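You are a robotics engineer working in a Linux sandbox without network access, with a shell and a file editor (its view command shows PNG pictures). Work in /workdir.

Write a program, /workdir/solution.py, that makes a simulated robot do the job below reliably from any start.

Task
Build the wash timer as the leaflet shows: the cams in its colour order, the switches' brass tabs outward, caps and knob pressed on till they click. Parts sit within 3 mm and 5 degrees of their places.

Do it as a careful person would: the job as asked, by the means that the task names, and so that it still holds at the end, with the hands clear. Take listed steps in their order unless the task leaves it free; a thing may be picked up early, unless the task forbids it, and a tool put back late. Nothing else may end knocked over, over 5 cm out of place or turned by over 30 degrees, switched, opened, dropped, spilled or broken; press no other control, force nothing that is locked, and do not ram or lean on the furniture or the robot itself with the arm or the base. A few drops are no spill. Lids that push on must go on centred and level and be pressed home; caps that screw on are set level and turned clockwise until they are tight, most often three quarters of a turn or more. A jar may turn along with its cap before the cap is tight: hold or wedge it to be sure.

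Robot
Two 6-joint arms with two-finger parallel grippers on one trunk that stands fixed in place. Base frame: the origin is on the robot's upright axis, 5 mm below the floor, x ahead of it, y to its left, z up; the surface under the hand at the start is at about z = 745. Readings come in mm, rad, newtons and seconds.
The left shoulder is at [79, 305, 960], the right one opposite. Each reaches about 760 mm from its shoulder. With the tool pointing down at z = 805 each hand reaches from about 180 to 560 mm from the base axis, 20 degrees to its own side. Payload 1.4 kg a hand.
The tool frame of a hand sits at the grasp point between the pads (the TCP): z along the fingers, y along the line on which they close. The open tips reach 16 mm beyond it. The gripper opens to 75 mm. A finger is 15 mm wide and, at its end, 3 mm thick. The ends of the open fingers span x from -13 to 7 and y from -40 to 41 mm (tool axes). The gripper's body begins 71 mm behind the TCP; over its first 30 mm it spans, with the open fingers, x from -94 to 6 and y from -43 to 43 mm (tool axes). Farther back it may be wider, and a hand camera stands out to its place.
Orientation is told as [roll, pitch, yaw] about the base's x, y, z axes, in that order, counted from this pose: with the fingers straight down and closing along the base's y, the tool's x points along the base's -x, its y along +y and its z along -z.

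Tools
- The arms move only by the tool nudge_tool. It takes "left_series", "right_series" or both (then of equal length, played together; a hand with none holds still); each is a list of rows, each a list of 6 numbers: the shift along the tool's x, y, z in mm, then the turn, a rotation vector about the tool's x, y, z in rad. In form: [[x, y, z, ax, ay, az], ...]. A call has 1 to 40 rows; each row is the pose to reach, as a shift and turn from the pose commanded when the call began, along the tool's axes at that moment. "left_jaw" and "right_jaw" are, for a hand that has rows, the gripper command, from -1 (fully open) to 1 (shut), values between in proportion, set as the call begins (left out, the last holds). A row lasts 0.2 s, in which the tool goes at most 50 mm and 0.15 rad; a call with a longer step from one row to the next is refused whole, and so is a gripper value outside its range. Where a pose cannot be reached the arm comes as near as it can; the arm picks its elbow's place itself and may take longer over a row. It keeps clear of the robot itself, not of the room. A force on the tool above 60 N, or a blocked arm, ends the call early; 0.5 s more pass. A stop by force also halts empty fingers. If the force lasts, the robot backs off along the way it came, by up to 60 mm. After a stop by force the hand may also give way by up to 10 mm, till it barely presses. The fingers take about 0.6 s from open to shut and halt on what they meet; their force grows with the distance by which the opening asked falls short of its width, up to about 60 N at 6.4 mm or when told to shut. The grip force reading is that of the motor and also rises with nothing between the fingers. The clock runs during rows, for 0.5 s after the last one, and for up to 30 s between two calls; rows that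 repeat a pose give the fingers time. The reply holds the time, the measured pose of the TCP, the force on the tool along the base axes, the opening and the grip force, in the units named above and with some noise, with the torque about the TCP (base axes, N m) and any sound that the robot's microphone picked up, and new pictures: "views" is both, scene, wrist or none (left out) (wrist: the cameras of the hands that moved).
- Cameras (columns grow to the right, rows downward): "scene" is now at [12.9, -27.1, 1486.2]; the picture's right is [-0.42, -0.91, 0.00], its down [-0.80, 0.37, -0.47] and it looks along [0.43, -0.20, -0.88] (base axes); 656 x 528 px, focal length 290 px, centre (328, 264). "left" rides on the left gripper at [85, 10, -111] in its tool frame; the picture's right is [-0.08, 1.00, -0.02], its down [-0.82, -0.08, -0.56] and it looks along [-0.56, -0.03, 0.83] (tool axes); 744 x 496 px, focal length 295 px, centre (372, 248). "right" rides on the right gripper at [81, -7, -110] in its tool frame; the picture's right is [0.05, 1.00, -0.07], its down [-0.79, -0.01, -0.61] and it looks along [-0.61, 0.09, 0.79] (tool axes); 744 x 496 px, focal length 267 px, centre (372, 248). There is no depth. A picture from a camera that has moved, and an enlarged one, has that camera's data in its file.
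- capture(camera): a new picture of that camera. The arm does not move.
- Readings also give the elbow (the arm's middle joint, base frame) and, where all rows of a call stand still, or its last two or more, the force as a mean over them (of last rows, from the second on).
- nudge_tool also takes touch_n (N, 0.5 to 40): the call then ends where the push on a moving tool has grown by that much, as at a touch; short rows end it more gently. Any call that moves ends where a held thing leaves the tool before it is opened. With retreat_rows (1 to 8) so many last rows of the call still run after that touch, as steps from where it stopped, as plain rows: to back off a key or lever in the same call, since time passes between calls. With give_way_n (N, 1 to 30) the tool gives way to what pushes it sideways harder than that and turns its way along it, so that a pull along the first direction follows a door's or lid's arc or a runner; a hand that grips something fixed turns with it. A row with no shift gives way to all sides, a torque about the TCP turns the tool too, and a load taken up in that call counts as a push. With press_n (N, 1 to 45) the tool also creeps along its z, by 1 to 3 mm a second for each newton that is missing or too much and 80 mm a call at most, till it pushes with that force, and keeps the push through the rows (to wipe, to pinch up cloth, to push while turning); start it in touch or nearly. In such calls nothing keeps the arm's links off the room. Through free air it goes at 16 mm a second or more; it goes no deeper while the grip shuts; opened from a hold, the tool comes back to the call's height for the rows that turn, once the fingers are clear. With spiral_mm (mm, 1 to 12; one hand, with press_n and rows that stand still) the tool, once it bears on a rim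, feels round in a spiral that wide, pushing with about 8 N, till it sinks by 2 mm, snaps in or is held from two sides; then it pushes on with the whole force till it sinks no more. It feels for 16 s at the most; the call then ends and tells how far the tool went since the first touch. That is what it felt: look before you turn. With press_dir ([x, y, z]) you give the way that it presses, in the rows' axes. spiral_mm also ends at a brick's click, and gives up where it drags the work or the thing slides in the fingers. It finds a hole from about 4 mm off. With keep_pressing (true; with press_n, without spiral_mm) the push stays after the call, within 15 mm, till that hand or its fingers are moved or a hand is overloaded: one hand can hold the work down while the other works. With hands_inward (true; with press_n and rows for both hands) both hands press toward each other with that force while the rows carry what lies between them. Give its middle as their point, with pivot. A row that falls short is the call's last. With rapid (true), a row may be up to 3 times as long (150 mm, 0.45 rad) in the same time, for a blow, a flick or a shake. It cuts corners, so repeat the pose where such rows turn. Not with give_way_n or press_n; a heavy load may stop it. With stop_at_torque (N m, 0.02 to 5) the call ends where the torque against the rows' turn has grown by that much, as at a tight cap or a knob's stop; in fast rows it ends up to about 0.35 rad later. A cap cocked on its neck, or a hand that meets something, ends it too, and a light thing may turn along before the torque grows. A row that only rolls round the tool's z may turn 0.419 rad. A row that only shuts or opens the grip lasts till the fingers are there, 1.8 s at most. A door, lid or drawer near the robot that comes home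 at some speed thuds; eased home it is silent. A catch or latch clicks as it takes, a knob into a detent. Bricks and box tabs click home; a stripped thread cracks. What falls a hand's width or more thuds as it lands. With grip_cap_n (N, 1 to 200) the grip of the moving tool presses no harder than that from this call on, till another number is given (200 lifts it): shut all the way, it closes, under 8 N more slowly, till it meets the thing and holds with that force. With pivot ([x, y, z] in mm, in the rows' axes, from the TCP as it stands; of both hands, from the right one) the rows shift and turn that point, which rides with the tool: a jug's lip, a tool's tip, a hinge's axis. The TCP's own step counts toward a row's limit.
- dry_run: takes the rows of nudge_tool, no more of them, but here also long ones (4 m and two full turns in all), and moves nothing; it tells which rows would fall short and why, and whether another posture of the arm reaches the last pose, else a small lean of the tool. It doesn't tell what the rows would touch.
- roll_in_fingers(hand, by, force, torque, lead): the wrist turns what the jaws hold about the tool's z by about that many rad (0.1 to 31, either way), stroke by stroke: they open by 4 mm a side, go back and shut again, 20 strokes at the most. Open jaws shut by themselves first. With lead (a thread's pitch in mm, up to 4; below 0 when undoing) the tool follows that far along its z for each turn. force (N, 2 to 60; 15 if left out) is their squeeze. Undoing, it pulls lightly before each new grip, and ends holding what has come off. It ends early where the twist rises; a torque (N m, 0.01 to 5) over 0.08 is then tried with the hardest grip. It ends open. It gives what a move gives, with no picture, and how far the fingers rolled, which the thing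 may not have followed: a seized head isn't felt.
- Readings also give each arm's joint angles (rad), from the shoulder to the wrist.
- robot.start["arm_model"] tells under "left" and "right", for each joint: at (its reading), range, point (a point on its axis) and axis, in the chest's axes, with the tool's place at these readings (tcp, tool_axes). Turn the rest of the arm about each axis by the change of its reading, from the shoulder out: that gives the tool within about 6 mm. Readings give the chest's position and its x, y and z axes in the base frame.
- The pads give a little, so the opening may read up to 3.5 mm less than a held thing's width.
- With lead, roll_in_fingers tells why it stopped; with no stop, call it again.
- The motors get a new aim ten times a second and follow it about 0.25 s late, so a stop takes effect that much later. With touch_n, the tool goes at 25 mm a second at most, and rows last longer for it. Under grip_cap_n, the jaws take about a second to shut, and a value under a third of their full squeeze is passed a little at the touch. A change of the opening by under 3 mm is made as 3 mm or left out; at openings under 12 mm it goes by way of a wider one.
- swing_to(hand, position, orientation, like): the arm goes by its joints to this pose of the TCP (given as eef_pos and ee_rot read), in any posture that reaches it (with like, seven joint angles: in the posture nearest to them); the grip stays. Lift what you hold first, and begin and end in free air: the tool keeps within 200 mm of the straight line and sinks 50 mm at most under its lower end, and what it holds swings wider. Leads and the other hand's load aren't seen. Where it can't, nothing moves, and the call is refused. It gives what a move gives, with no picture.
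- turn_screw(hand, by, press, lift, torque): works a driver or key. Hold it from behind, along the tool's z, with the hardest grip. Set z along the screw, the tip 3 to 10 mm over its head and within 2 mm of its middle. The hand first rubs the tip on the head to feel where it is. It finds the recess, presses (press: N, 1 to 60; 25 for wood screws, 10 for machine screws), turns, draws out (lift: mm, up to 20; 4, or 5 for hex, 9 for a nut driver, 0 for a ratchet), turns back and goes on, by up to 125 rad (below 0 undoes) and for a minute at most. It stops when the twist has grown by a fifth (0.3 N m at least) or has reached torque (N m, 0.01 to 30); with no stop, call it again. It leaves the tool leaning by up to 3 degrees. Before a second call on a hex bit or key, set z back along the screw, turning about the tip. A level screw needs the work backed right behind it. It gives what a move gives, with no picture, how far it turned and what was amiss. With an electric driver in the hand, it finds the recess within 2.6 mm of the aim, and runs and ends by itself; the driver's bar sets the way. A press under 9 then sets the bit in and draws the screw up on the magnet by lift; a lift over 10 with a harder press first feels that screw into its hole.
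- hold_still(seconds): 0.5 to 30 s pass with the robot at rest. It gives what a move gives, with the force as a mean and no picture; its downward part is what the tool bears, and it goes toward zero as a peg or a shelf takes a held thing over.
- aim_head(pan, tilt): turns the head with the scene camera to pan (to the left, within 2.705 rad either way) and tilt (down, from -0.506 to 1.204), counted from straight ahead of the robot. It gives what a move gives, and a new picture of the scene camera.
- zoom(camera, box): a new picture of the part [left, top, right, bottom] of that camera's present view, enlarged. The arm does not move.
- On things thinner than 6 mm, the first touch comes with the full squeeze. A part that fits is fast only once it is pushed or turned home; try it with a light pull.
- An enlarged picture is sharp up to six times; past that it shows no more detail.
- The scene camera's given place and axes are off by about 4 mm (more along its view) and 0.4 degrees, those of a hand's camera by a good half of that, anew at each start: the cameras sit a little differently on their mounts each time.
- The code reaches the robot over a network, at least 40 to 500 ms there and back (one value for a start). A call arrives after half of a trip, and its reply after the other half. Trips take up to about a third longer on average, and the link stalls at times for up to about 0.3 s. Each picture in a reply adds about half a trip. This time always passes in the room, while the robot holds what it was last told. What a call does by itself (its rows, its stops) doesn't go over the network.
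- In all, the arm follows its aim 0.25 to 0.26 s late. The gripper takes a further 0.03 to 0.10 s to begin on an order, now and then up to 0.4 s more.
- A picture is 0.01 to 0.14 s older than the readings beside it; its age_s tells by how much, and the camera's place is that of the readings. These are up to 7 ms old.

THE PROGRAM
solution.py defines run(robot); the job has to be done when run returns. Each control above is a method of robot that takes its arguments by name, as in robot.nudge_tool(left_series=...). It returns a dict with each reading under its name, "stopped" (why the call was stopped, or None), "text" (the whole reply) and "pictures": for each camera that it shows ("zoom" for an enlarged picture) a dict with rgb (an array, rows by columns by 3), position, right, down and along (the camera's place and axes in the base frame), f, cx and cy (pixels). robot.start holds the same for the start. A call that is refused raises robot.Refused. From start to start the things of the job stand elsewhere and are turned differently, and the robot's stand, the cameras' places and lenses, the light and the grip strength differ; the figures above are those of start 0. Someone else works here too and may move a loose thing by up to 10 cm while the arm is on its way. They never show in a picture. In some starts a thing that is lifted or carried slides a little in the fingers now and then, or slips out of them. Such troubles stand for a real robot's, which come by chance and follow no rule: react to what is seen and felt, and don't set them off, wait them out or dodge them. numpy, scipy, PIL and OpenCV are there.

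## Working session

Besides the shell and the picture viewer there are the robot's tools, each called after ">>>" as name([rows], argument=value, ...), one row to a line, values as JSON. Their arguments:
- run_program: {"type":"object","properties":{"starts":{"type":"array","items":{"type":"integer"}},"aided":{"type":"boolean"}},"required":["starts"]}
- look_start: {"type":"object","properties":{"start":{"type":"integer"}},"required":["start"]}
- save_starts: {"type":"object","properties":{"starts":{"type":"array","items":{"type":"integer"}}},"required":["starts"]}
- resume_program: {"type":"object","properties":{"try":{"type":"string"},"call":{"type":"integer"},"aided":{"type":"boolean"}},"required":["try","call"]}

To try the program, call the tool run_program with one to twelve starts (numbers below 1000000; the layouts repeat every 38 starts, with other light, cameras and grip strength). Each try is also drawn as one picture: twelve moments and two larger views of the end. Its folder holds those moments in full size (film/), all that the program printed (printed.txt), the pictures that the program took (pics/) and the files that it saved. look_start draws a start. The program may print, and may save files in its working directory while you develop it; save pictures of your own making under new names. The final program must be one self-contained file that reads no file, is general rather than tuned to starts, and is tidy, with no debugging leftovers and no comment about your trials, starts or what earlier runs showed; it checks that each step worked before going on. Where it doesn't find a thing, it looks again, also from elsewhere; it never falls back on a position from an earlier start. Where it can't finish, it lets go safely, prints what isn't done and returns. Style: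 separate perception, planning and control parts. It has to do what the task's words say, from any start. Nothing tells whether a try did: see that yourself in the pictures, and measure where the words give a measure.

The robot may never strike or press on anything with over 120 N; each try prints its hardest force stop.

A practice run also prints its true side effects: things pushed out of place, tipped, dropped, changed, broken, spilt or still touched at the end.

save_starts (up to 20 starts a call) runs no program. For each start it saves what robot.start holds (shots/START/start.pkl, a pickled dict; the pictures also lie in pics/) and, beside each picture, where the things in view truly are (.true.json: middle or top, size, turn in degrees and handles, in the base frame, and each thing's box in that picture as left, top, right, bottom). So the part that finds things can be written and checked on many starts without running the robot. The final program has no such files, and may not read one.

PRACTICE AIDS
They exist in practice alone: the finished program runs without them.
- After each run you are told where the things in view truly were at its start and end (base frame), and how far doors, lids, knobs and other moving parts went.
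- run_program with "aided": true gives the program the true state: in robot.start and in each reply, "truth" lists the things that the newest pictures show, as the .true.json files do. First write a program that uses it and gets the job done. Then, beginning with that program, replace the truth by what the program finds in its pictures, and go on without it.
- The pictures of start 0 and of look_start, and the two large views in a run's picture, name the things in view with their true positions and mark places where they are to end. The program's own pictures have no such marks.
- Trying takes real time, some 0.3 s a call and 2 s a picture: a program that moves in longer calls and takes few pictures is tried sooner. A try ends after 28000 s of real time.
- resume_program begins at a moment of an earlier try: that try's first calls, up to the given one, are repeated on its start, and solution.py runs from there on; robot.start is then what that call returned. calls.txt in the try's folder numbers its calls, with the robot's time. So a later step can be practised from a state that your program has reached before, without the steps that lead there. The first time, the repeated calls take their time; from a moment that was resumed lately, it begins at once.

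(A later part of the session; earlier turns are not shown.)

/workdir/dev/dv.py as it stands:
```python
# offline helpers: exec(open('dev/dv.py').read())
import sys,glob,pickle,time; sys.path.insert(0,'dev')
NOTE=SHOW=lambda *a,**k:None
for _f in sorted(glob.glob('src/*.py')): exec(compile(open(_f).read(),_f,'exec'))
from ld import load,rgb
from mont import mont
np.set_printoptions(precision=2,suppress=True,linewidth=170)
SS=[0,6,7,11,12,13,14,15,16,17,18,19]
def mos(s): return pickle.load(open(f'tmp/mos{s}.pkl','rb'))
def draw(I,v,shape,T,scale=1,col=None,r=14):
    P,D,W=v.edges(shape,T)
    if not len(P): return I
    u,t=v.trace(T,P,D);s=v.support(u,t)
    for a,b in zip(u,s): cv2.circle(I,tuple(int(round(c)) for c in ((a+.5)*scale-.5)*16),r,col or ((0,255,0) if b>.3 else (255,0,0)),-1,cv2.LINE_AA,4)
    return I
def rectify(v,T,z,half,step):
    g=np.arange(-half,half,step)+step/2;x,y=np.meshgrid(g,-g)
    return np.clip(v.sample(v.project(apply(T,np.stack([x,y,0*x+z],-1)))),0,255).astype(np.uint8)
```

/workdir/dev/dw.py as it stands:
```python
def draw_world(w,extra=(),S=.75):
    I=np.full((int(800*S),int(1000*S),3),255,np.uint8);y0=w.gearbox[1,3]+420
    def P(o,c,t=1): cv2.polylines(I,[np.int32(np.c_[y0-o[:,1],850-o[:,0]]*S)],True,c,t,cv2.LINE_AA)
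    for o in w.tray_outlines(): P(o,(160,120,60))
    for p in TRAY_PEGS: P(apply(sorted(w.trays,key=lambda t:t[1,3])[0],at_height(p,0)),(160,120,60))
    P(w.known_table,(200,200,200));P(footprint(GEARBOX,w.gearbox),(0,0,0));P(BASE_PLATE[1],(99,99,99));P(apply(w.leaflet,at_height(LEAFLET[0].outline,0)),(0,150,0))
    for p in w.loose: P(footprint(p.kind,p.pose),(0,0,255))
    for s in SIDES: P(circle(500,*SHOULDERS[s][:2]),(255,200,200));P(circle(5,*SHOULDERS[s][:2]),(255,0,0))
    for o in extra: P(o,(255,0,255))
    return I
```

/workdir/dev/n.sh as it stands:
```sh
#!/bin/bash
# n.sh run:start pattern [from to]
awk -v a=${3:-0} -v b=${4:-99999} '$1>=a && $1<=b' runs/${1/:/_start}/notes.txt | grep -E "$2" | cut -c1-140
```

>>> run_program(starts=[20,21,22,23,24,25,26,27,43,42,53,51])

```text
start 20: the program ran to its end; ended at 1639 s after 948 calls; force stops 0; side effects: none; picture: runs/025_start20/film.png
truly, at the start (base frame, mm): timer gearbox middle [466.0, -217.0, 807.0], turned -143.0 degrees; ratchet wheel middle [611.0, 73.0, 753.0], turned 160.0 degrees; red cam middle [350.0, 166.0, 749.0], turned 63.0 degrees; switch block middle [420.0, -434.0, 753.0], turned 109.0 degrees; white cam middle [547.0, 75.0, 753.0], turned -164.0 degrees; switch block middle [422.0, -497.0, 753.0], turned 114.0 degrees; blue cam middle [514.0, 254.0, 749.0], turned -147.0 degrees; switch block middle [410.0, -566.0, 753.0], turned -118.0 degrees; yellow cam middle [492.0, 143.0, 753.0], turned -58.0 degrees; switch block middle [490.0, -462.0, 753.0], turned -132.0 degrees; green cam middle [589.0, 244.0, 749.0], turned -75.0 degrees; switch block middle [336.0, -449.0, 749.0], turned -132.0 degrees; orange cam middle [450.0, 29.0, 753.0],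 turned -171.0 degrees; switch block middle [326.0, -574.0, 749.0], turned 74.0 degrees; pillar middle [532.0, -377.0, 777.0], turned 66.0 degrees; pillar middle [479.0, -409.0, 777.0], turned 105.0 degrees
truly, at the end (base frame, mm): timer gearbox middle [466.0, -217.0, 807.0], turned -143.0 degrees; ratchet wheel middle [466.0, -217.0, 787.0], turned -143.0 degrees; red cam middle [466.0, -217.0, 794.0], turned -142.0 degrees; white cam middle [466.0, -217.0, 802.0], turned -142.0 degrees; blue cam middle [466.0, -217.0, 810.0], turned -142.0 degrees; switch block middle [427.0, -248.0, 834.0], turned -142.0 degrees; yellow cam middle [466.0, -217.0, 818.0], turned -142.0 degrees; orange cam middle [466.0, -217.0, 834.0], turned -142.0 degrees; switch block middle [427.0, -247.0, 802.0], turned -142.0 degrees; pillar middle [536.0, -163.0, 811.0], turned 74.0 degrees; pillar middle [396.0, -271.0, 811.0], turned 59.0 degrees; bridge plate middle [466.0, -217.0, 844.0], turned -142.0 degrees; programme dial middle [466.0, -217.0, 852.0], turned -143.0 degrees; retaining cap middle [396.0, -271.0, 856.0], turned 52.0 degrees; retaining cap middle [536.0, -164.0, 856.0], turned 87.0 degrees; timer knob middle [466.0, -217.0, 866.0], turned -172.0 degrees
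353 trouble what=the right arm stopped short: stopped in row 6 (right hand): the held thing left the tool; the
The timer is built.
calls [948, 411] wall 3006 cpu 129 sim 1634.4

start 21: the program ran to its end; ended at 1051 s after 636 calls; force stops 0; side effects: none; picture: runs/025_start21/film.png
truly, at the start (base frame, mm): timer gearbox middle [306.0, -249.0, 803.0], turned -16.0 degrees; ratchet wheel middle [516.0, 46.0, 749.0], turned -127.0 degrees; red cam middle [384.0, -72.0, 749.0], turned 167.0 degrees; switch block middle [233.0, -449.0, 749.0], turned 6.0 degrees; white cam middle [247.0, 66.0, 745.0], turned -162.0 degrees; switch block middle [255.0, -521.0, 749.0], turned -5.0 degrees; blue cam middle [257.0, 145.0, 745.0], turned 58.0 degrees; yellow cam middle [324.0, -50.0, 749.0], turned 135.0 degrees; switch block middle [302.0, -472.0, 749.0], turned -36.0 degrees; green cam middle [513.0, -29.0, 749.0], turned 119.0 degrees; switch block middle [305.0, -532.0, 749.0], turned 172.0 degrees; orange cam middle [554.0, 175.0, 745.0], turned -117.0 degrees; switch block middle [261.0, -602.0, 749.0], turned -23.0 degrees; pillar middle [344.0, -402.0, 774.0], turned -49.0 degrees; pillar middle [315.0, -400.0, 774.0], turned 83.0 degrees; bridge plate middle [411.0, -522.0, 749.0], turned 70.0 degrees
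truly, at the end (base frame, mm): timer gearbox middle [306.0, -249.0, 803.0], turned -16.0 degrees; ratchet wheel middle [306.0, -250.0, 783.0], turned -17.0 degrees; red cam middle [306.0, -249.0, 791.0], turned -16.0 degrees; switch block middle [354.0, -263.0, 823.0], turned -16.0 degrees; white cam middle [306.0, -249.0, 799.0], turned -16.0 degrees; blue cam middle [306.0, -250.0, 807.0], turned -16.0 degrees; switch block middle [137.0, -450.0, 745.0], turned -27.0 degrees; yellow cam middle [306.0, -249.0, 815.0], turned -15.0 degrees; green cam middle [306.0, -250.0, 823.0], turned -16.0 degrees; orange cam middle [554.0, 175.0, 745.0], turned -117.0 degrees; pillar middle [344.0, -404.0, 774.0], turned -48.0 degrees; pillar middle [315.0, -402.0, 774.0], turned 84.0 degrees; bridge plate middle [412.0, -523.0, 749.0], turned 71.0 degrees; programme dial middle [430.0, 14.0, 749.0], turned -25.0 degrees; retaining cap middle [349.0, -525.0, 752.0], turned -111.0 degrees; retaining cap middle [98.0, -521.0, 748.0], turned -14.0 degrees
288 trouble what=the right arm stopped short: row 6 (row 6: the arm would meet the robot's body; short by 4.0 
529 trouble what=the switch is out of reach
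545 trouble what=the switch is out of reach
558 trouble what=the switch is out of reach
571 trouble what=the switch is out of reach
584 trouble what=the switch is out of reach
597 trouble what=the switch is out of reach
610 trouble what=the switch is out of reach
623 trouble what=the switch is out of reach
636 trouble what=the switch is out of reach
Stopped: the switch is out of reach. Not fitted: switch, orange cam, pillar, pillar, bridge, cap, cap, dial, knob.
calls [636, 351] wall 1604 cpu 142 sim 967.1

start 22: the program ran to its end; ended at 1583 s after 969 calls; force stops 0; side effects: none; picture: runs/025_start22/film.png
truly, at the start (base frame, mm): timer gearbox middle [494.0, -89.0, 797.0], turned -18.0 degrees; ratchet wheel middle [432.0, 133.0, 743.0], turned 54.0 degrees; red cam middle [490.0, 405.0, 739.0], turned -115.0 degrees; switch block middle [491.0, -284.0, 743.0], turned -77.0 degrees; white cam middle [289.0, 241.0, 739.0], turned -9.0 degrees; switch block middle [529.0, -362.0, 743.0], turned -82.0 degrees; blue cam middle [320.0, 163.0, 739.0], turned 77.0 degrees; switch block middle [396.0, -316.0, 739.0], turned 162.0 degrees; yellow cam middle [368.0, 297.0, 743.0], turned 125.0 degrees; switch block middle [577.0, -284.0, 743.0], turned -129.0 degrees; green cam middle [562.0, 308.0, 743.0], turned 129.0 degrees; switch block middle [514.0, -427.0, 743.0], turned 66.0 degrees; orange cam middle [503.0, 135.0, 743.0], turned -132.0 degrees; switch block middle [626.0, -358.0, 743.0], turned 71.0 degrees; pillar middle [592.0, -241.0, 768.0], turned -158.0 degrees; pillar middle [539.0, -258.0, 768.0], turned 113.0 degrees
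truly, at the end (base frame, mm): timer gearbox middle [438.0, -69.0, 797.0], turned -41.0 degrees; ratchet wheel middle [438.0, -69.0, 777.0], turned -41.0 degrees; red cam middle [438.0, -69.0, 785.0], turned -41.0 degrees; switch block middle [476.0, -102.0, 801.0], turned -41.0 degrees; white cam middle [438.0, -69.0, 793.0], turned -41.0 degrees; switch block middle [476.0, -102.0, 785.0], turned -42.0 degrees; blue cam middle [438.0, -69.0, 801.0], turned -41.0 degrees; yellow cam middle [438.0, -69.0, 809.0], turned -41.0 degrees; switch block middle [476.0, -102.0, 817.0], turned -41.0 degrees; orange cam middle [438.0, -69.0, 825.0], turned -41.0 degrees; switch block middle [475.0, -102.0, 825.0], turned -41.0 degrees; pillar middle [371.0, -11.0, 802.0], turned -112.0 degrees; pillar middle [504.0, -127.0, 802.0], turned 86.0 degrees; bridge plate middle [437.0, -69.0, 835.0], turned -41.0 degrees; programme dial middle [438.0, -69.0, 843.0], turned -42.0 degrees; retaining cap middle [372.0, -11.0, 847.0], turned -70.0 degrees
The timer is built.
calls [969, 427] wall 2706 cpu 148 sim 1580.7

start 23: the program ran to its end; ended at 1718 s after 1042 calls; force stops 0; side effects: none; picture: runs/025_start23/film.png
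truly, at the start (base frame, mm): timer gearbox middle [372.0, -123.0, 800.0], turned 179.0 degrees; ratchet wheel middle [510.0, 108.0, 746.0], turned 42.0 degrees; red cam middle [564.0, 294.0, 746.0], turned -180.0 degrees; switch block middle [305.0, -344.0, 742.0], turned 3.0 degrees; white cam middle [272.0, 259.0, 742.0], turned -19.0 degrees; switch block middle [428.0, -402.0, 746.0], turned 37.0 degrees; blue cam middle [289.0, 359.0, 742.0], turned 29.0 degrees; switch block middle [324.0, -436.0, 742.0], turned 143.0 degrees; yellow cam middle [441.0, 87.0, 746.0], turned -20.0 degrees; switch block middle [463.0, -322.0, 746.0], turned 6.0 degrees; green cam middle [572.0, 208.0, 746.0], turned 11.0 degrees; switch block middle [411.0, -340.0, 746.0], turned 88.0 degrees; orange cam middle [270.0, 162.0, 742.0], turned -11.0 degrees; switch block middle [531.0, -437.0, 746.0], turned 127.0 degrees; pillar middle [500.0, -232.0, 771.0], turned -40.0 degrees; pillar middle [453.0, -267.0, 771.0], turned -127.0 degrees
truly, at the end (base frame, mm): timer gearbox middle [372.0, -124.0, 800.0], turned 179.0 degrees; ratchet wheel middle [372.0, -124.0, 780.0], turned 179.0 degrees; red cam middle [372.0, -124.0, 788.0], turned 179.0 degrees; switch block middle [321.0, -123.0, 828.0], turned 179.0 degrees; white cam middle [371.0, -123.0, 796.0], turned 179.0 degrees; blue cam middle [372.0, -123.0, 804.0], turned 179.0 degrees; yellow cam middle [371.0, -124.0, 812.0], turned 179.0 degrees; orange cam middle [371.0, -124.0, 828.0], turned 179.0 degrees; pillar middle [283.0, -122.0, 805.0], turned -37.0 degrees; bridge plate middle [371.0, -124.0, 838.0], turned 179.0 degrees; programme dial middle [372.0, -124.0, 846.0], turned 179.0 degrees; retaining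 cap middle [284.0, -122.0, 849.0], turned 78.0 degrees; retaining cap middle [460.0, -125.0, 849.0], turned -45.0 degrees; timer knob middle [372.0, -124.0, 859.0], turned -124.0 degrees
65 trouble what=the ratchet wheel is not where it was
716 trouble what=something is in the way of the fingers
741 trouble what=something is in the way of the fingers
783 trouble what=something holds the right arm up
The timer is built.
calls [1042, 466] wall 2990 cpu 155 sim 1715.5

start 24: the program ran to its end; ended at 1856 s after 970 calls; force stops 0; side effects: none; picture: runs/025_start24/film.png
truly, at the start (base frame, mm): timer gearbox middle [505.0, 25.0, 796.0], turned 98.0 degrees; ratchet wheel middle [444.0, 233.0, 742.0], turned -124.0 degrees; red cam middle [606.0, 468.0, 738.0], turned -133.0 degrees; switch block middle [390.0, -265.0, 738.0], turned 36.0 degrees; white cam middle [466.0, 460.0, 738.0], turned -50.0 degrees; switch block middle [503.0, -252.0, 742.0], turned -12.0 degrees; blue cam middle [341.0, 287.0, 738.0], turned 15.0 degrees; switch block middle [485.0, -331.0, 742.0], turned -170.0 degrees; yellow cam middle [427.0, 326.0, 742.0], turned 48.0 degrees; switch block middle [568.0, -206.0, 742.0], turned 105.0 degrees; green cam middle [382.0, 455.0, 738.0], turned -16.0 degrees; switch block middle [574.0, -269.0, 742.0], turned -6.0 degrees; orange cam middle [503.0, 234.0, 742.0], turned -135.0 degrees; switch block middle [547.0, -329.0, 742.0], turned 108.0 degrees; pillar middle [592.0, -169.0, 767.0], turned -82.0 degrees; pillar middle [524.0, -167.0, 767.0], turned -176.0 degrees
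truly, at the end (base frame, mm): timer gearbox middle [444.0, 27.0, 796.0], turned 97.0 degrees; ratchet wheel middle [444.0, 27.0, 776.0], turned 97.0 degrees; red cam middle [444.0, 27.0, 784.0], turned 98.0 degrees; switch block middle [438.0, 77.0, 800.0], turned 97.0 degrees; white cam middle [444.0, 27.0, 792.0], turned 97.0 degrees; switch block middle [438.0, 76.0, 792.0], turned 97.0 degrees; blue cam middle [444.0, 28.0, 800.0], turned 98.0 degrees; switch block middle [439.0, 77.0, 808.0], turned 96.0 degrees; yellow cam middle [444.0, 27.0, 808.0], turned 97.0 degrees; switch block middle [439.0, 77.0, 824.0], turned 98.0 degrees; green cam middle [444.0, 27.0, 816.0], turned 97.0 degrees; switch block middle [438.0, 77.0, 784.0], turned 98.0 degrees; orange cam middle [445.0, 28.0, 824.0], turned 98.0 degrees; switch block middle [439.0, 77.0, 816.0], turned 96.0 degrees; pillar middle [455.0, -60.0, 801.0], turned -119.0 degrees; pillar middle [433.0, 115.0, 801.0], turned 97.0 degrees
The timer is built.
calls [970, 403] wall 3132 cpu 133 sim 1850.1

start 25: the program ran to its end; ended at 1484 s after 836 calls; force stops 0; side effects: none; picture: runs/025_start25/film.png
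truly, at the start (base frame, mm): timer gearbox middle [376.0, -280.0, 794.0], turned -18.0 degrees; ratchet wheel middle [441.0, -41.0, 740.0], turned -95.0 degrees; red cam middle [507.0, -13.0, 740.0], turned -33.0 degrees; switch block middle [362.0, -472.0, 740.0], turned -107.0 degrees; white cam middle [394.0, 192.0, 736.0], turned 42.0 degrees; switch block middle [346.0, -548.0, 740.0], turned 180.0 degrees; blue cam middle [497.0, 188.0, 736.0], turned -154.0 degrees; switch block middle [321.0, -612.0, 740.0], turned -58.0 degrees; yellow cam middle [542.0, 91.0, 740.0], turned -71.0 degrees; switch block middle [430.0, -507.0, 740.0], turned 135.0 degrees; green cam middle [622.0, 49.0, 740.0], turned 140.0 degrees; switch block middle [248.0, -498.0, 736.0], turned -75.0 degrees; orange cam middle [648.0, 157.0, 736.0], turned 107.0 degrees; switch block middle [413.0, -581.0, 740.0], turned -179.0 degrees; pillar middle [464.0, -430.0, 765.0], turned -55.0 degrees; pillar middle [424.0, -420.0, 765.0], turned 135.0 degrees
truly, at the end (base frame, mm): timer gearbox middle [376.0, -280.0, 794.0], turned -18.0 degrees; ratchet wheel middle [376.0, -280.0, 774.0], turned -18.0 degrees; red cam middle [376.0, -280.0, 782.0], turned -18.0 degrees; white cam middle [376.0, -280.0, 790.0], turned -18.0 degrees; blue cam middle [376.0, -280.0, 798.0], turned -18.0 degrees; yellow cam middle [376.0, -280.0, 806.0], turned -18.0 degrees; pillar middle [292.0, -253.0, 799.0], turned 19.0 degrees; bridge plate middle [377.0, -279.0, 832.0], turned 162.0 degrees; programme dial middle [377.0, -280.0, 840.0], turned -19.0 degrees; retaining cap middle [460.0, -307.0, 844.0], turned -15.0 degrees; retaining cap middle [293.0, -252.0, 844.0], turned 151.0 degrees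; timer knob middle [376.0, -280.0, 854.0], turned 80.0 degrees
The timer is built.
calls [836, 344] wall 2561 cpu 103 sim 1480.4

start 26: the program ran to its end; ended at 1443 s after 878 calls; force stops 0; side effects: none; picture: runs/025_start26/film.png
truly, at the start (base frame, mm): timer gearbox middle [394.0, -218.0, 800.0], turned 64.0 degrees; ratchet wheel middle [500.0, -15.0, 746.0], turned 10.0 degrees; red cam middle [545.0, 94.0, 746.0], turned 101.0 degrees; switch block middle [368.0, -479.0, 746.0], turned -63.0 degrees; white cam middle [473.0, 144.0, 746.0], turned 142.0 degrees; switch block middle [446.0, -457.0, 746.0], turned 1.0 degrees; blue cam middle [454.0, 74.0, 746.0], turned -19.0 degrees; switch block middle [421.0, -606.0, 746.0], turned 77.0 degrees; yellow cam middle [424.0, 12.0, 746.0], turned 63.0 degrees; switch block middle [288.0, -459.0, 742.0], turned -6.0 degrees; green cam middle [532.0, 228.0, 742.0], turned -158.0 degrees; switch block middle [430.0, -533.0, 746.0], turned 112.0 degrees; orange cam middle [618.0, 24.0, 746.0], turned 50.0 degrees; switch block middle [495.0, -575.0, 746.0], turned -86.0 degrees; pillar middle [469.0, -415.0, 771.0], turned 143.0 degrees; pillar middle [434.0, -407.0, 771.0], turned 105.0 degrees
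truly, at the end (base frame, mm): timer gearbox middle [394.0, -218.0, 800.0], turned 64.0 degrees; ratchet wheel middle [394.0, -218.0, 780.0], turned 64.0 degrees; red cam middle [394.0, -218.0, 788.0], turned 64.0 degrees; white cam middle [394.0, -218.0, 796.0], turned 64.0 degrees; blue cam middle [394.0, -218.0, 804.0], turned 64.0 degrees; yellow cam middle [394.0, -218.0, 812.0], turned 63.0 degrees; switch block middle [416.0, -173.0, 828.0], turned 63.0 degrees; green cam middle [394.0, -218.0, 820.0], turned 64.0 degrees; orange cam middle [394.0, -218.0, 828.0], turned 64.0 degrees; pillar middle [434.0, -139.0, 805.0], turned -153.0 degrees; pillar middle [355.0, -296.0, 805.0], turned 171.0 degrees; bridge plate middle [395.0, -217.0, 838.0], turned -117.0 degrees; programme dial middle [394.0, -218.0, 846.0], turned 63.0 degrees; retaining cap middle [355.0, -297.0, 849.0], turned -72.0 degrees; retaining cap middle [433.0, -139.0, 849.0], turned -118.0 degrees; timer knob middle [394.0, -218.0, 859.0], turned 20.0 degrees
758 trouble what=the cap is out of reach
The timer is built.
calls [878, 385] wall 2573 cpu 115 sim 1440.1

start 27: the program ran to its end; ended at 1468 s after 843 calls; force stops 0; side effects: none; picture: runs/025_start27/film.png
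truly, at the start (base frame, mm): timer gearbox middle [439.0, -271.0, 807.0], turned 158.0 degrees; ratchet wheel middle [421.0, -82.0, 753.0], turned 61.0 degrees; red cam middle [391.0, 68.0, 749.0], turned 147.0 degrees; switch block middle [332.0, -540.0, 753.0], turned -27.0 degrees; white cam middle [418.0, 165.0, 749.0], turned -18.0 degrees; switch block middle [347.0, -668.0, 753.0], turned -70.0 degrees; blue cam middle [489.0, -30.0, 753.0], turned 1.0 degrees; switch block middle [216.0, -650.0, 749.0], turned -132.0 degrees; yellow cam middle [578.0, 23.0, 753.0], turned -35.0 degrees; switch block middle [418.0, -528.0, 753.0], turned -114.0 degrees; green cam middle [642.0, 112.0, 749.0], turned 20.0 degrees; switch block middle [376.0, -608.0, 753.0], turned -4.0 degrees; orange cam middle [358.0, -33.0, 749.0], turned 111.0 degrees; switch block middle [414.0, -653.0, 753.0], turned 168.0 degrees; pillar middle [462.0, -500.0, 778.0], turned -104.0 degrees; pillar middle [374.0, -496.0, 778.0], turned -16.0 degrees
truly, at the end (base frame, mm): timer gearbox middle [439.0, -271.0, 807.0], turned 158.0 degrees; ratchet wheel middle [439.0, -270.0, 787.0], turned 158.0 degrees; red cam middle [439.0, -270.0, 795.0], turned 158.0 degrees; white cam middle [439.0, -270.0, 803.0], turned 159.0 degrees; blue cam middle [439.0, -270.0, 811.0], turned 158.0 degrees; yellow cam middle [440.0, -271.0, 819.0], turned 159.0 degrees; switch block middle [393.0, -252.0, 835.0], turned 159.0 degrees; green cam middle [439.0, -271.0, 827.0], turned 159.0 degrees; orange cam middle [440.0, -270.0, 835.0], turned 159.0 degrees; pillar middle [521.0, -303.0, 812.0], turned -111.0 degrees; pillar middle [357.0, -237.0, 812.0], turned 49.0 degrees; bridge plate middle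 [440.0, -270.0, 845.0], turned 158.0 degrees; programme dial middle [439.0, -270.0, 853.0], turned 158.0 degrees; retaining cap middle [358.0, -238.0, 856.0], turned 23.0 degrees; timer knob middle [439.0, -271.0, 866.0], turned 163.0 degrees; switch tray middle [415.0, -584.0, 755.0], turned -97.0 degrees
The timer is built.
calls [843, 359] wall 2739 cpu 112 sim 1463.2

start 43: the program ran to its end; ended at 1809 s after 1055 calls; force stops 0; side effects: none; picture: runs/025_start43/film.png
truly, at the start (base frame, mm): timer gearbox middle [538.0, -38.0, 804.0], turned -77.0 degrees; ratchet wheel middle [398.0, 250.0, 750.0], turned -55.0 degrees; red cam middle [306.0, 230.0, 746.0], turned -32.0 degrees; switch block middle [506.0, -300.0, 750.0], turned 108.0 degrees; white cam middle [395.0, 376.0, 746.0], turned -147.0 degrees; switch block middle [545.0, -359.0, 750.0], turned -29.0 degrees; blue cam middle [544.0, 327.0, 750.0], turned -9.0 degrees; switch block middle [442.0, -416.0, 746.0], turned 177.0 degrees; yellow cam middle [406.0, 154.0, 750.0], turned -174.0 degrees; switch block middle [433.0, -336.0, 746.0], turned 159.0 degrees; green cam middle [476.0, 235.0, 750.0], turned 124.0 degrees; switch block middle [682.0, -368.0, 750.0], turned -177.0 degrees; orange cam middle [473.0, 150.0, 750.0], turned 37.0 degrees; switch block middle [579.0, -281.0, 750.0], turned 163.0 degrees; pillar middle [626.0, -238.0, 775.0], turned -50.0 degrees; pillar middle [577.0, -225.0, 775.0], turned -111.0 degrees
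truly, at the end (base frame, mm): timer gearbox middle [459.0, -66.0, 804.0], turned -76.0 degrees; ratchet wheel middle [460.0, -66.0, 784.0], turned -76.0 degrees; red cam middle [460.0, -65.0, 792.0], turned -75.0 degrees; switch block middle [472.0, -114.0, 832.0], turned -75.0 degrees; white cam middle [460.0, -65.0, 800.0], turned -75.0 degrees; switch block middle [472.0, -114.0, 808.0], turned -76.0 degrees; blue cam middle [460.0, -66.0, 808.0], turned -75.0 degrees; switch block middle [473.0, -115.0, 792.0], turned -76.0 degrees; yellow cam middle [460.0, -65.0, 816.0], turned -76.0 degrees; switch block middle [472.0, -114.0, 800.0], turned -76.0 degrees; green cam middle [459.0, -65.0, 824.0], turned -75.0 degrees; orange cam middle [460.0, -66.0, 832.0], turned -75.0 degrees; switch block middle [472.0, -114.0, 816.0], turned -76.0 degrees; pillar middle [437.0, 19.0, 809.0], turned 56.0 degrees; pillar middle [482.0, -151.0, 809.0], turned -99.0 degrees; bridge plate middle [460.0, -66.0, 842.0], turned -76.0 degrees
106 trouble what=the ratchet wheel is not where it was
The timer is built.
calls [1055, 447] wall 2984 cpu 149 sim 1805.8

start 42: the program ran to its end; ended at 1883 s after 1134 calls; force stops 0; side effects: none; picture: runs/025_start42/film.png
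truly, at the start (base frame, mm): timer gearbox middle [520.0, -23.0, 800.0], turned -62.0 degrees; ratchet wheel middle [566.0, 187.0, 746.0], turned -176.0 degrees; red cam middle [606.0, 274.0, 746.0], turned 32.0 degrees; switch block middle [383.0, -274.0, 746.0], turned -44.0 degrees; white cam middle [679.0, 181.0, 746.0], turned -31.0 degrees; switch block middle [305.0, -229.0, 742.0], turned 3.0 degrees; blue cam middle [713.0, 302.0, 746.0], turned -149.0 degrees; switch block middle [352.0, -384.0, 746.0], turned -45.0 degrees; yellow cam middle [508.0, 205.0, 746.0], turned 90.0 degrees; switch block middle [466.0, -287.0, 746.0], turned -115.0 degrees; green cam middle [423.0, 271.0, 742.0], turned -94.0 degrees; switch block middle [433.0, -332.0, 746.0], turned -153.0 degrees; orange cam middle [575.0, 369.0, 746.0], turned -54.0 degrees; switch block middle [422.0, -408.0, 746.0], turned -156.0 degrees; pillar middle [532.0, -208.0, 771.0], turned 140.0 degrees; pillar middle [445.0, -204.0, 771.0], turned -159.0 degrees
truly, at the end (base frame, mm): timer gearbox middle [447.0, -20.0, 800.0], turned -85.0 degrees; ratchet wheel middle [447.0, -20.0, 780.0], turned -85.0 degrees; blue cam middle [448.0, -20.0, 804.0], turned -85.0 degrees; yellow cam middle [447.0, -20.0, 812.0], turned -85.0 degrees; green cam middle [447.0, -20.0, 820.0], turned -85.0 degrees; orange cam middle [447.0, -20.0, 828.0], turned -84.0 degrees; pillar middle [439.0, 67.0, 805.0], turned 89.0 degrees; pillar middle [456.0, -107.0, 805.0], turned -152.0 degrees; bridge plate middle [447.0, -21.0, 838.0], turned 95.0 degrees; programme dial middle [447.0, -20.0, 846.0], turned -84.0 degrees; retaining cap middle [439.0, 67.0, 850.0], turned 45.0 degrees; retaining cap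 middle [456.0, -108.0, 850.0], turned 139.0 degrees; timer knob middle [447.0, -20.0, 860.0], turned 64.0 degrees
511 trouble what=something is in the way of the fingers
635 trouble what=something is in the way of the fingers
660 trouble what=something is in the way of the fingers
The timer is built.
calls [1134, 504] wall 3483 cpu 180 sim 1879.6

start 53: the program ran to its end; ended at 1790 s after 958 calls; force stops 0; side effects: none; picture: runs/025_start53/film.png
truly, at the start (base frame, mm): timer gearbox middle [492.0, 18.0, 798.0], turned -119.0 degrees; ratchet wheel middle [698.0, 349.0, 744.0], turned -81.0 degrees; red cam middle [688.0, 244.0, 744.0], turned 82.0 degrees; switch block middle [440.0, -218.0, 744.0], turned 167.0 degrees; white cam middle [585.0, 211.0, 744.0], turned 44.0 degrees; switch block middle [350.0, -221.0, 740.0], turned -158.0 degrees; blue cam middle [458.0, 471.0, 740.0], turned -123.0 degrees; switch block middle [348.0, -324.0, 740.0], turned 176.0 degrees; yellow cam middle [488.0, 233.0, 744.0], turned 21.0 degrees; switch block middle [585.0, -239.0, 744.0], turned 100.0 degrees; green cam middle [577.0, 293.0, 744.0], turned 50.0 degrees; switch block middle [502.0, -291.0, 744.0], turned 8.0 degrees; orange cam middle [554.0, 461.0, 740.0], turned -152.0 degrees; switch block middle [477.0, -364.0, 744.0], turned 159.0 degrees; pillar middle [548.0, -176.0, 769.0], turned 105.0 degrees; pillar middle [512.0, -180.0, 769.0], turned 38.0 degrees
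truly, at the end (base frame, mm): timer gearbox middle [439.0, 35.0, 798.0], turned -120.0 degrees; ratchet wheel middle [439.0, 35.0, 778.0], turned -120.0 degrees; blue cam middle [439.0, 35.0, 802.0], turned -120.0 degrees; yellow cam middle [439.0, 35.0, 810.0], turned -121.0 degrees; switch block middle [413.0, -8.0, 818.0], turned -120.0 degrees; orange cam middle [439.0, 35.0, 826.0], turned -120.0 degrees; switch block middle [414.0, -8.0, 826.0], turned -120.0 degrees; pillar middle [394.0, -40.0, 803.0], turned 80.0 degrees; pillar middle [483.0, 111.0, 803.0], turned 5.0 degrees; bridge plate middle [439.0, 36.0, 836.0], turned -120.0 degrees; programme dial middle [439.0, 35.0, 844.0], turned -120.0 degrees; retaining cap middle [394.0, -41.0, 847.0], turned 109.0 degrees; retaining cap middle [483.0, 111.0, 847.0], turned -154.0 degrees; timer knob middle [439.0, 35.0, 857.0], turned 97.0 degrees
743 trouble what=the right arm stopped short: stopped in row 7 (right hand): the held thing left the tool; the
The timer is built.
calls [958, 420] wall 3079 cpu 142 sim 1784.2

start 51: the program ran to its end; ended at 1788 s after 928 calls; force stops 0; side effects: none; picture: runs/025_start51/film.png
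truly, at the start (base frame, mm): timer gearbox middle [377.0, -135.0, 795.0], turned 175.0 degrees; ratchet wheel middle [414.0, 159.0, 741.0], turned 52.0 degrees; red cam middle [554.0, 112.0, 741.0], turned 35.0 degrees; switch block middle [508.0, -535.0, 741.0], turned 177.0 degrees; white cam middle [365.0, 52.0, 741.0], turned 114.0 degrees; switch block middle [400.0, -385.0, 741.0], turned -19.0 degrees; blue cam middle [313.0, 86.0, 737.0], turned -91.0 degrees; switch block middle [302.0, -449.0, 737.0], turned -78.0 degrees; yellow cam middle [449.0, 58.0, 741.0], turned -23.0 degrees; switch block middle [458.0, -376.0, 741.0], turned 93.0 degrees; green cam middle [487.0, 302.0, 737.0], turned 61.0 degrees; switch block middle [374.0, -521.0, 741.0], turned -17.0 degrees; orange cam middle [566.0, 218.0, 741.0], turned -136.0 degrees; switch block middle [293.0, -529.0, 737.0], turned -33.0 degrees; pillar middle [514.0, -371.0, 766.0], turned 78.0 degrees; pillar middle [477.0, -314.0, 766.0], turned 3.0 degrees
truly, at the end (base frame, mm): timer gearbox middle [377.0, -135.0, 795.0], turned 175.0 degrees; ratchet wheel middle [378.0, -136.0, 775.0], turned 175.0 degrees; red cam middle [377.0, -135.0, 783.0], turned 175.0 degrees; switch block middle [327.0, -130.0, 823.0], turned 174.0 degrees; white cam middle [377.0, -135.0, 791.0], turned 175.0 degrees; switch block middle [327.0, -131.0, 799.0], turned 176.0 degrees; blue cam middle [377.0, -135.0, 799.0], turned 175.0 degrees; yellow cam middle [377.0, -135.0, 807.0], turned 174.0 degrees; switch block middle [328.0, -130.0, 783.0], turned 175.0 degrees; green cam middle [378.0, -135.0, 815.0], turned 174.0 degrees; pillar middle [289.0, -127.0, 800.0], turned -143.0 degrees; pillar middle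 [465.0, -143.0, 800.0], turned -32.0 degrees; bridge plate middle [378.0, -135.0, 833.0], turned -5.0 degrees; programme dial middle [377.0, -135.0, 841.0], turned 175.0 degrees; retaining cap middle [465.0, -144.0, 844.0], turned -145.0 degrees; retaining cap middle [290.0, -127.0, 844.0], turned 120.0 degrees
The timer is built.
calls [928, 390] wall 3058 cpu 122 sim 1781.4
```

```bash
cd /workdir; cp -r src tmp/src_025; dev/n.sh 025:21 "move|trouble|survey|TEXT" 0 560 | cut -c1-150; cat dev/w1.py; cat dev/t4.py
```

```text
17 survey g=0.94 n=20 of=20 trays=[305.5 -509.0 -12.9 413.4 22.4 -11.9] low=[(0.64, 'switch')]
40 unmoved score=0.96 d=[0.05 -0.01 -0.10 -0.00 0.00 -0.00]
63 unmoved score=0.96 d=[0.06 -0.02 -0.12 -0.00 0.00 -0.00]
63 move kind=ratchet wheel side=left cost=2.43 tilt=0.00 stop=True
83 move kind=ratchet wheel side=right cost=0.28 tilt=0.00 stop=False
113 move kind=switch side=right cost=0.06 tilt=0.00 stop=False
142 move kind=red cam side=right cost=1.53 tilt=10.00 stop=False
169 move kind=switch side=right cost=0.11 tilt=0.00 stop=False
197 move kind=white cam side=right cost=2.33 tilt=0.00 stop=True
214 move kind=white cam side=right cost=0.05 tilt=0.00 stop=False
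241 move kind=switch side=right cost=2.10 tilt=10.00 stop=True
258 move kind=switch side=right cost=0.06 tilt=0.00 stop=False
284 move kind=blue cam side=right cost=0.96 tilt=10.00 stop=False
288 TEXT right hand out of reach, approached as far as the arm can: row 6 (row 6: the arm would meet the robot's body; short by 4.0 mm and 0
288 trouble what=the right arm stopped short: row 6 (row 6: the arm would meet the robot's body; short by 4.0 mm and 0.0 rad)
305 survey g=0.96 n=14 of=14 trays=[305.3 -509.9 -12.9 414.4 28.6 -11.9] low=[(0.64, 'switch')]
305 move kind=blue cam side=right cost=1.74 tilt=10.00 stop=False
332 move kind=switch side=right cost=0.00 drag=[0.00 -13.0 8.00]
359 survey g=0.95 n=13 of=13 trays=[304.9 -509.9 -12.9 414.4 28.6 -11.9] low=[(0.62, 'switch')]
359 move kind=switch side=right cost=0.06 tilt=0.00 stop=False
391 move kind=yellow cam side=right cost=0.25 tilt=0.00 stop=False
420 move kind=switch side=right cost=1.29 drag=[0.00 -13.0 8.00]
446 survey g=0.95 n=11 of=11 trays=[306.1 -509.1 -12.9 415.5 28.8 -11.9] low=[(0.62, 'switch')]
446 move kind=switch side=right cost=1.03 drag=[0.00 -13.0 8.00]
471 survey g=0.94 n=11 of=11 trays=[306.1 -509.1 -12.9 415.5 28.8 -11.9] low=[(0.64, 'switch')]
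471 move kind=switch side=right cost=0.12 tilt=10.00 stop=False
496 move kind=green cam side=right cost=1.95 tilt=0.00 stop=False
529 trouble what=the switch is out of reach
545 survey g=0.96 n=9 of=9 trays=[306.1 -511.6 -11.9 414.5 29.0 -11.9] low=[(0.64, 'switch')]
545 trouble what=the switch is out of reach
558 survey g=0.96 n=9 of=9 trays=[306.1 -511.6 -11.9 414.5 29.0 -11.9] low=[(0.64, 'switch')]
558 trouble what=the switch is out of reach
__name__='x'
exec(open('dev/t4.py').read());exec(open('dev/dw.py').read())
Is=[]
for s in map(int,sys.argv[1:]):
    w=world(s);I=draw_world(w,S=.6);cv2.putText(I,str(s),(5,25),0,1,(0,0,0),2);Is.append(I)
from PIL import Image
Image.fromarray(np.vstack([np.hstack(Is[k:k+2]) for k in range(0,len(Is),2)])).save('tmp/m.png')
exec(open('dev/dv.py').read())
ALL=[*CAMS.values(),RATCHET,DIAL,SWITCH,BRIDGE,SPACER,CAP,KNOB];K={k.name:k for k in ALL}
M={s:ArmModel(Kinematics(s),np.eye(4)) for s in SIDES}
def world(s):
    G,lf,tr,parts=pickle.load(open('tmp/worlds.pkl','rb'))[s%100]
    A=np.eye(4)
    if s>=100:
        g=np.random.default_rng(s);A=shifted(turned(A,UP*g.uniform(-.12,.12),G[:3,3]),[g.uniform(-20,20),g.uniform(-40,40),0])
        for _ in range(20):
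            H=G@level_pose(0,0,0,g.uniform(0,7))
            if min(distance_to(footprint(TRAY,t),apply(H,rim_of(GEARBOX))).min() for t in tr)>15: G=H;break
    w=World(levelled(A@G),A@lf,sorted((A@t for t in tr),key=lambda t:t[1,3]));w.set_loose([Part(K[n],levelled(A@p)) for n,p in parts])
    if s>=100:
        for p in w.loose:
            if p.kind is not BRIDGE: p.pose=p.pose@level_pose(0,0,0,g.uniform(0,7))
    return w
def disturb(w,p,g):
    o=w.obstacles([p])
    for _ in range(200):
        d=polar(g.uniform(30,100),g.uniform(0,7));q=shifted(p.pose@level_pose(0,0,0,g.uniform(-.5,.5)),[*d,0]);q[2,3]=w.floor(q[:3,3])
        if o.distances(apply(q,rim_of(p.kind))).min()>3 and distance_to(w.known_table,q[:3,3])<20 and q[2,3]==p.pose[2,3]: p.pose=q;return
if __name__=='__main__' and 't4' in sys.argv[0]:
  for s in map(int,sys.argv[1:]):
    w=world(s);t=time.time();out=[];g=np.random.default_rng(s)
    if s>=100: M={k:ArmModel(Kinematics(k),np.eye(4),g.normal(0,.7,24)) for k in SIDES}
    seats=assembly_steps('red white blue yellow green orange'.split())
    while seats:
        seat=seats[0];o=seat.kind.name[:3]+':';part=None
        if s>=200 and g.random()<.3: disturb(w,[p for p in w.loose if p.kind is seat.kind][0],g)
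        for i in range(12):
            try: m=next_action(M,w,seats,0,True)
            except Trouble:
                o+='XXX';pickle.dump((w.gearbox,w.leaflet,w.trays,[(p.kind.name,p.pose) for p in w.loose],w.known_table,len(w.fitted)),open(f'tmp/x{s}_{len(w.fitted)}.pkl','wb'));break
            if isinstance(m,Relocation):
                d=difference(m.goal,m.start);o+='(SLIDE%s %d %d t%d)'%(m.side[0],length(d[:3]),d[5]/DEG,m.grasp.tilt/DEG)
                if m.grasp.kind is GEARBOX: w.gearbox=m.goal;continue
                for p in w.parts_in(m.start): p.pose=m.goal@invert(m.start)@p.pose
                o+='TRAY';w.trays=[m.goal if t is m.start else t for t in w.trays];continue
            if isinstance(m,Drag):
                o+='(d%s%d t%d)'%(m.side[0],length(m.way),180-lean_of(m.rotation)/DEG);m.part.pose=m.trail(m.part.pose,m.way/np.ceil(length(m.way)/90-.01))[-1];continue
            o+=('%s%d' if m.part.kind is seat.kind else '['+m.part.kind.name[:3]+'%s%d]')%(m.side[0].upper(),round(m.grasp.tilt/DEG))+'!'*int(m.cost>6.5)
            if m.stopover is None: part=m.part;break
            m.part.pose=m.stopover
        else: o+='LOOP'
        if any(c in o for c in '([X!') or abs(m.grasp.tilt)>.4: out.append(o)
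        w.loose.remove(part or [p for p in w.loose if p.kind is seat.kind][0]);w.fitted.append(seats.pop(0))
    print(s,round(time.time()-t),' '.join(out),flush=True)
```

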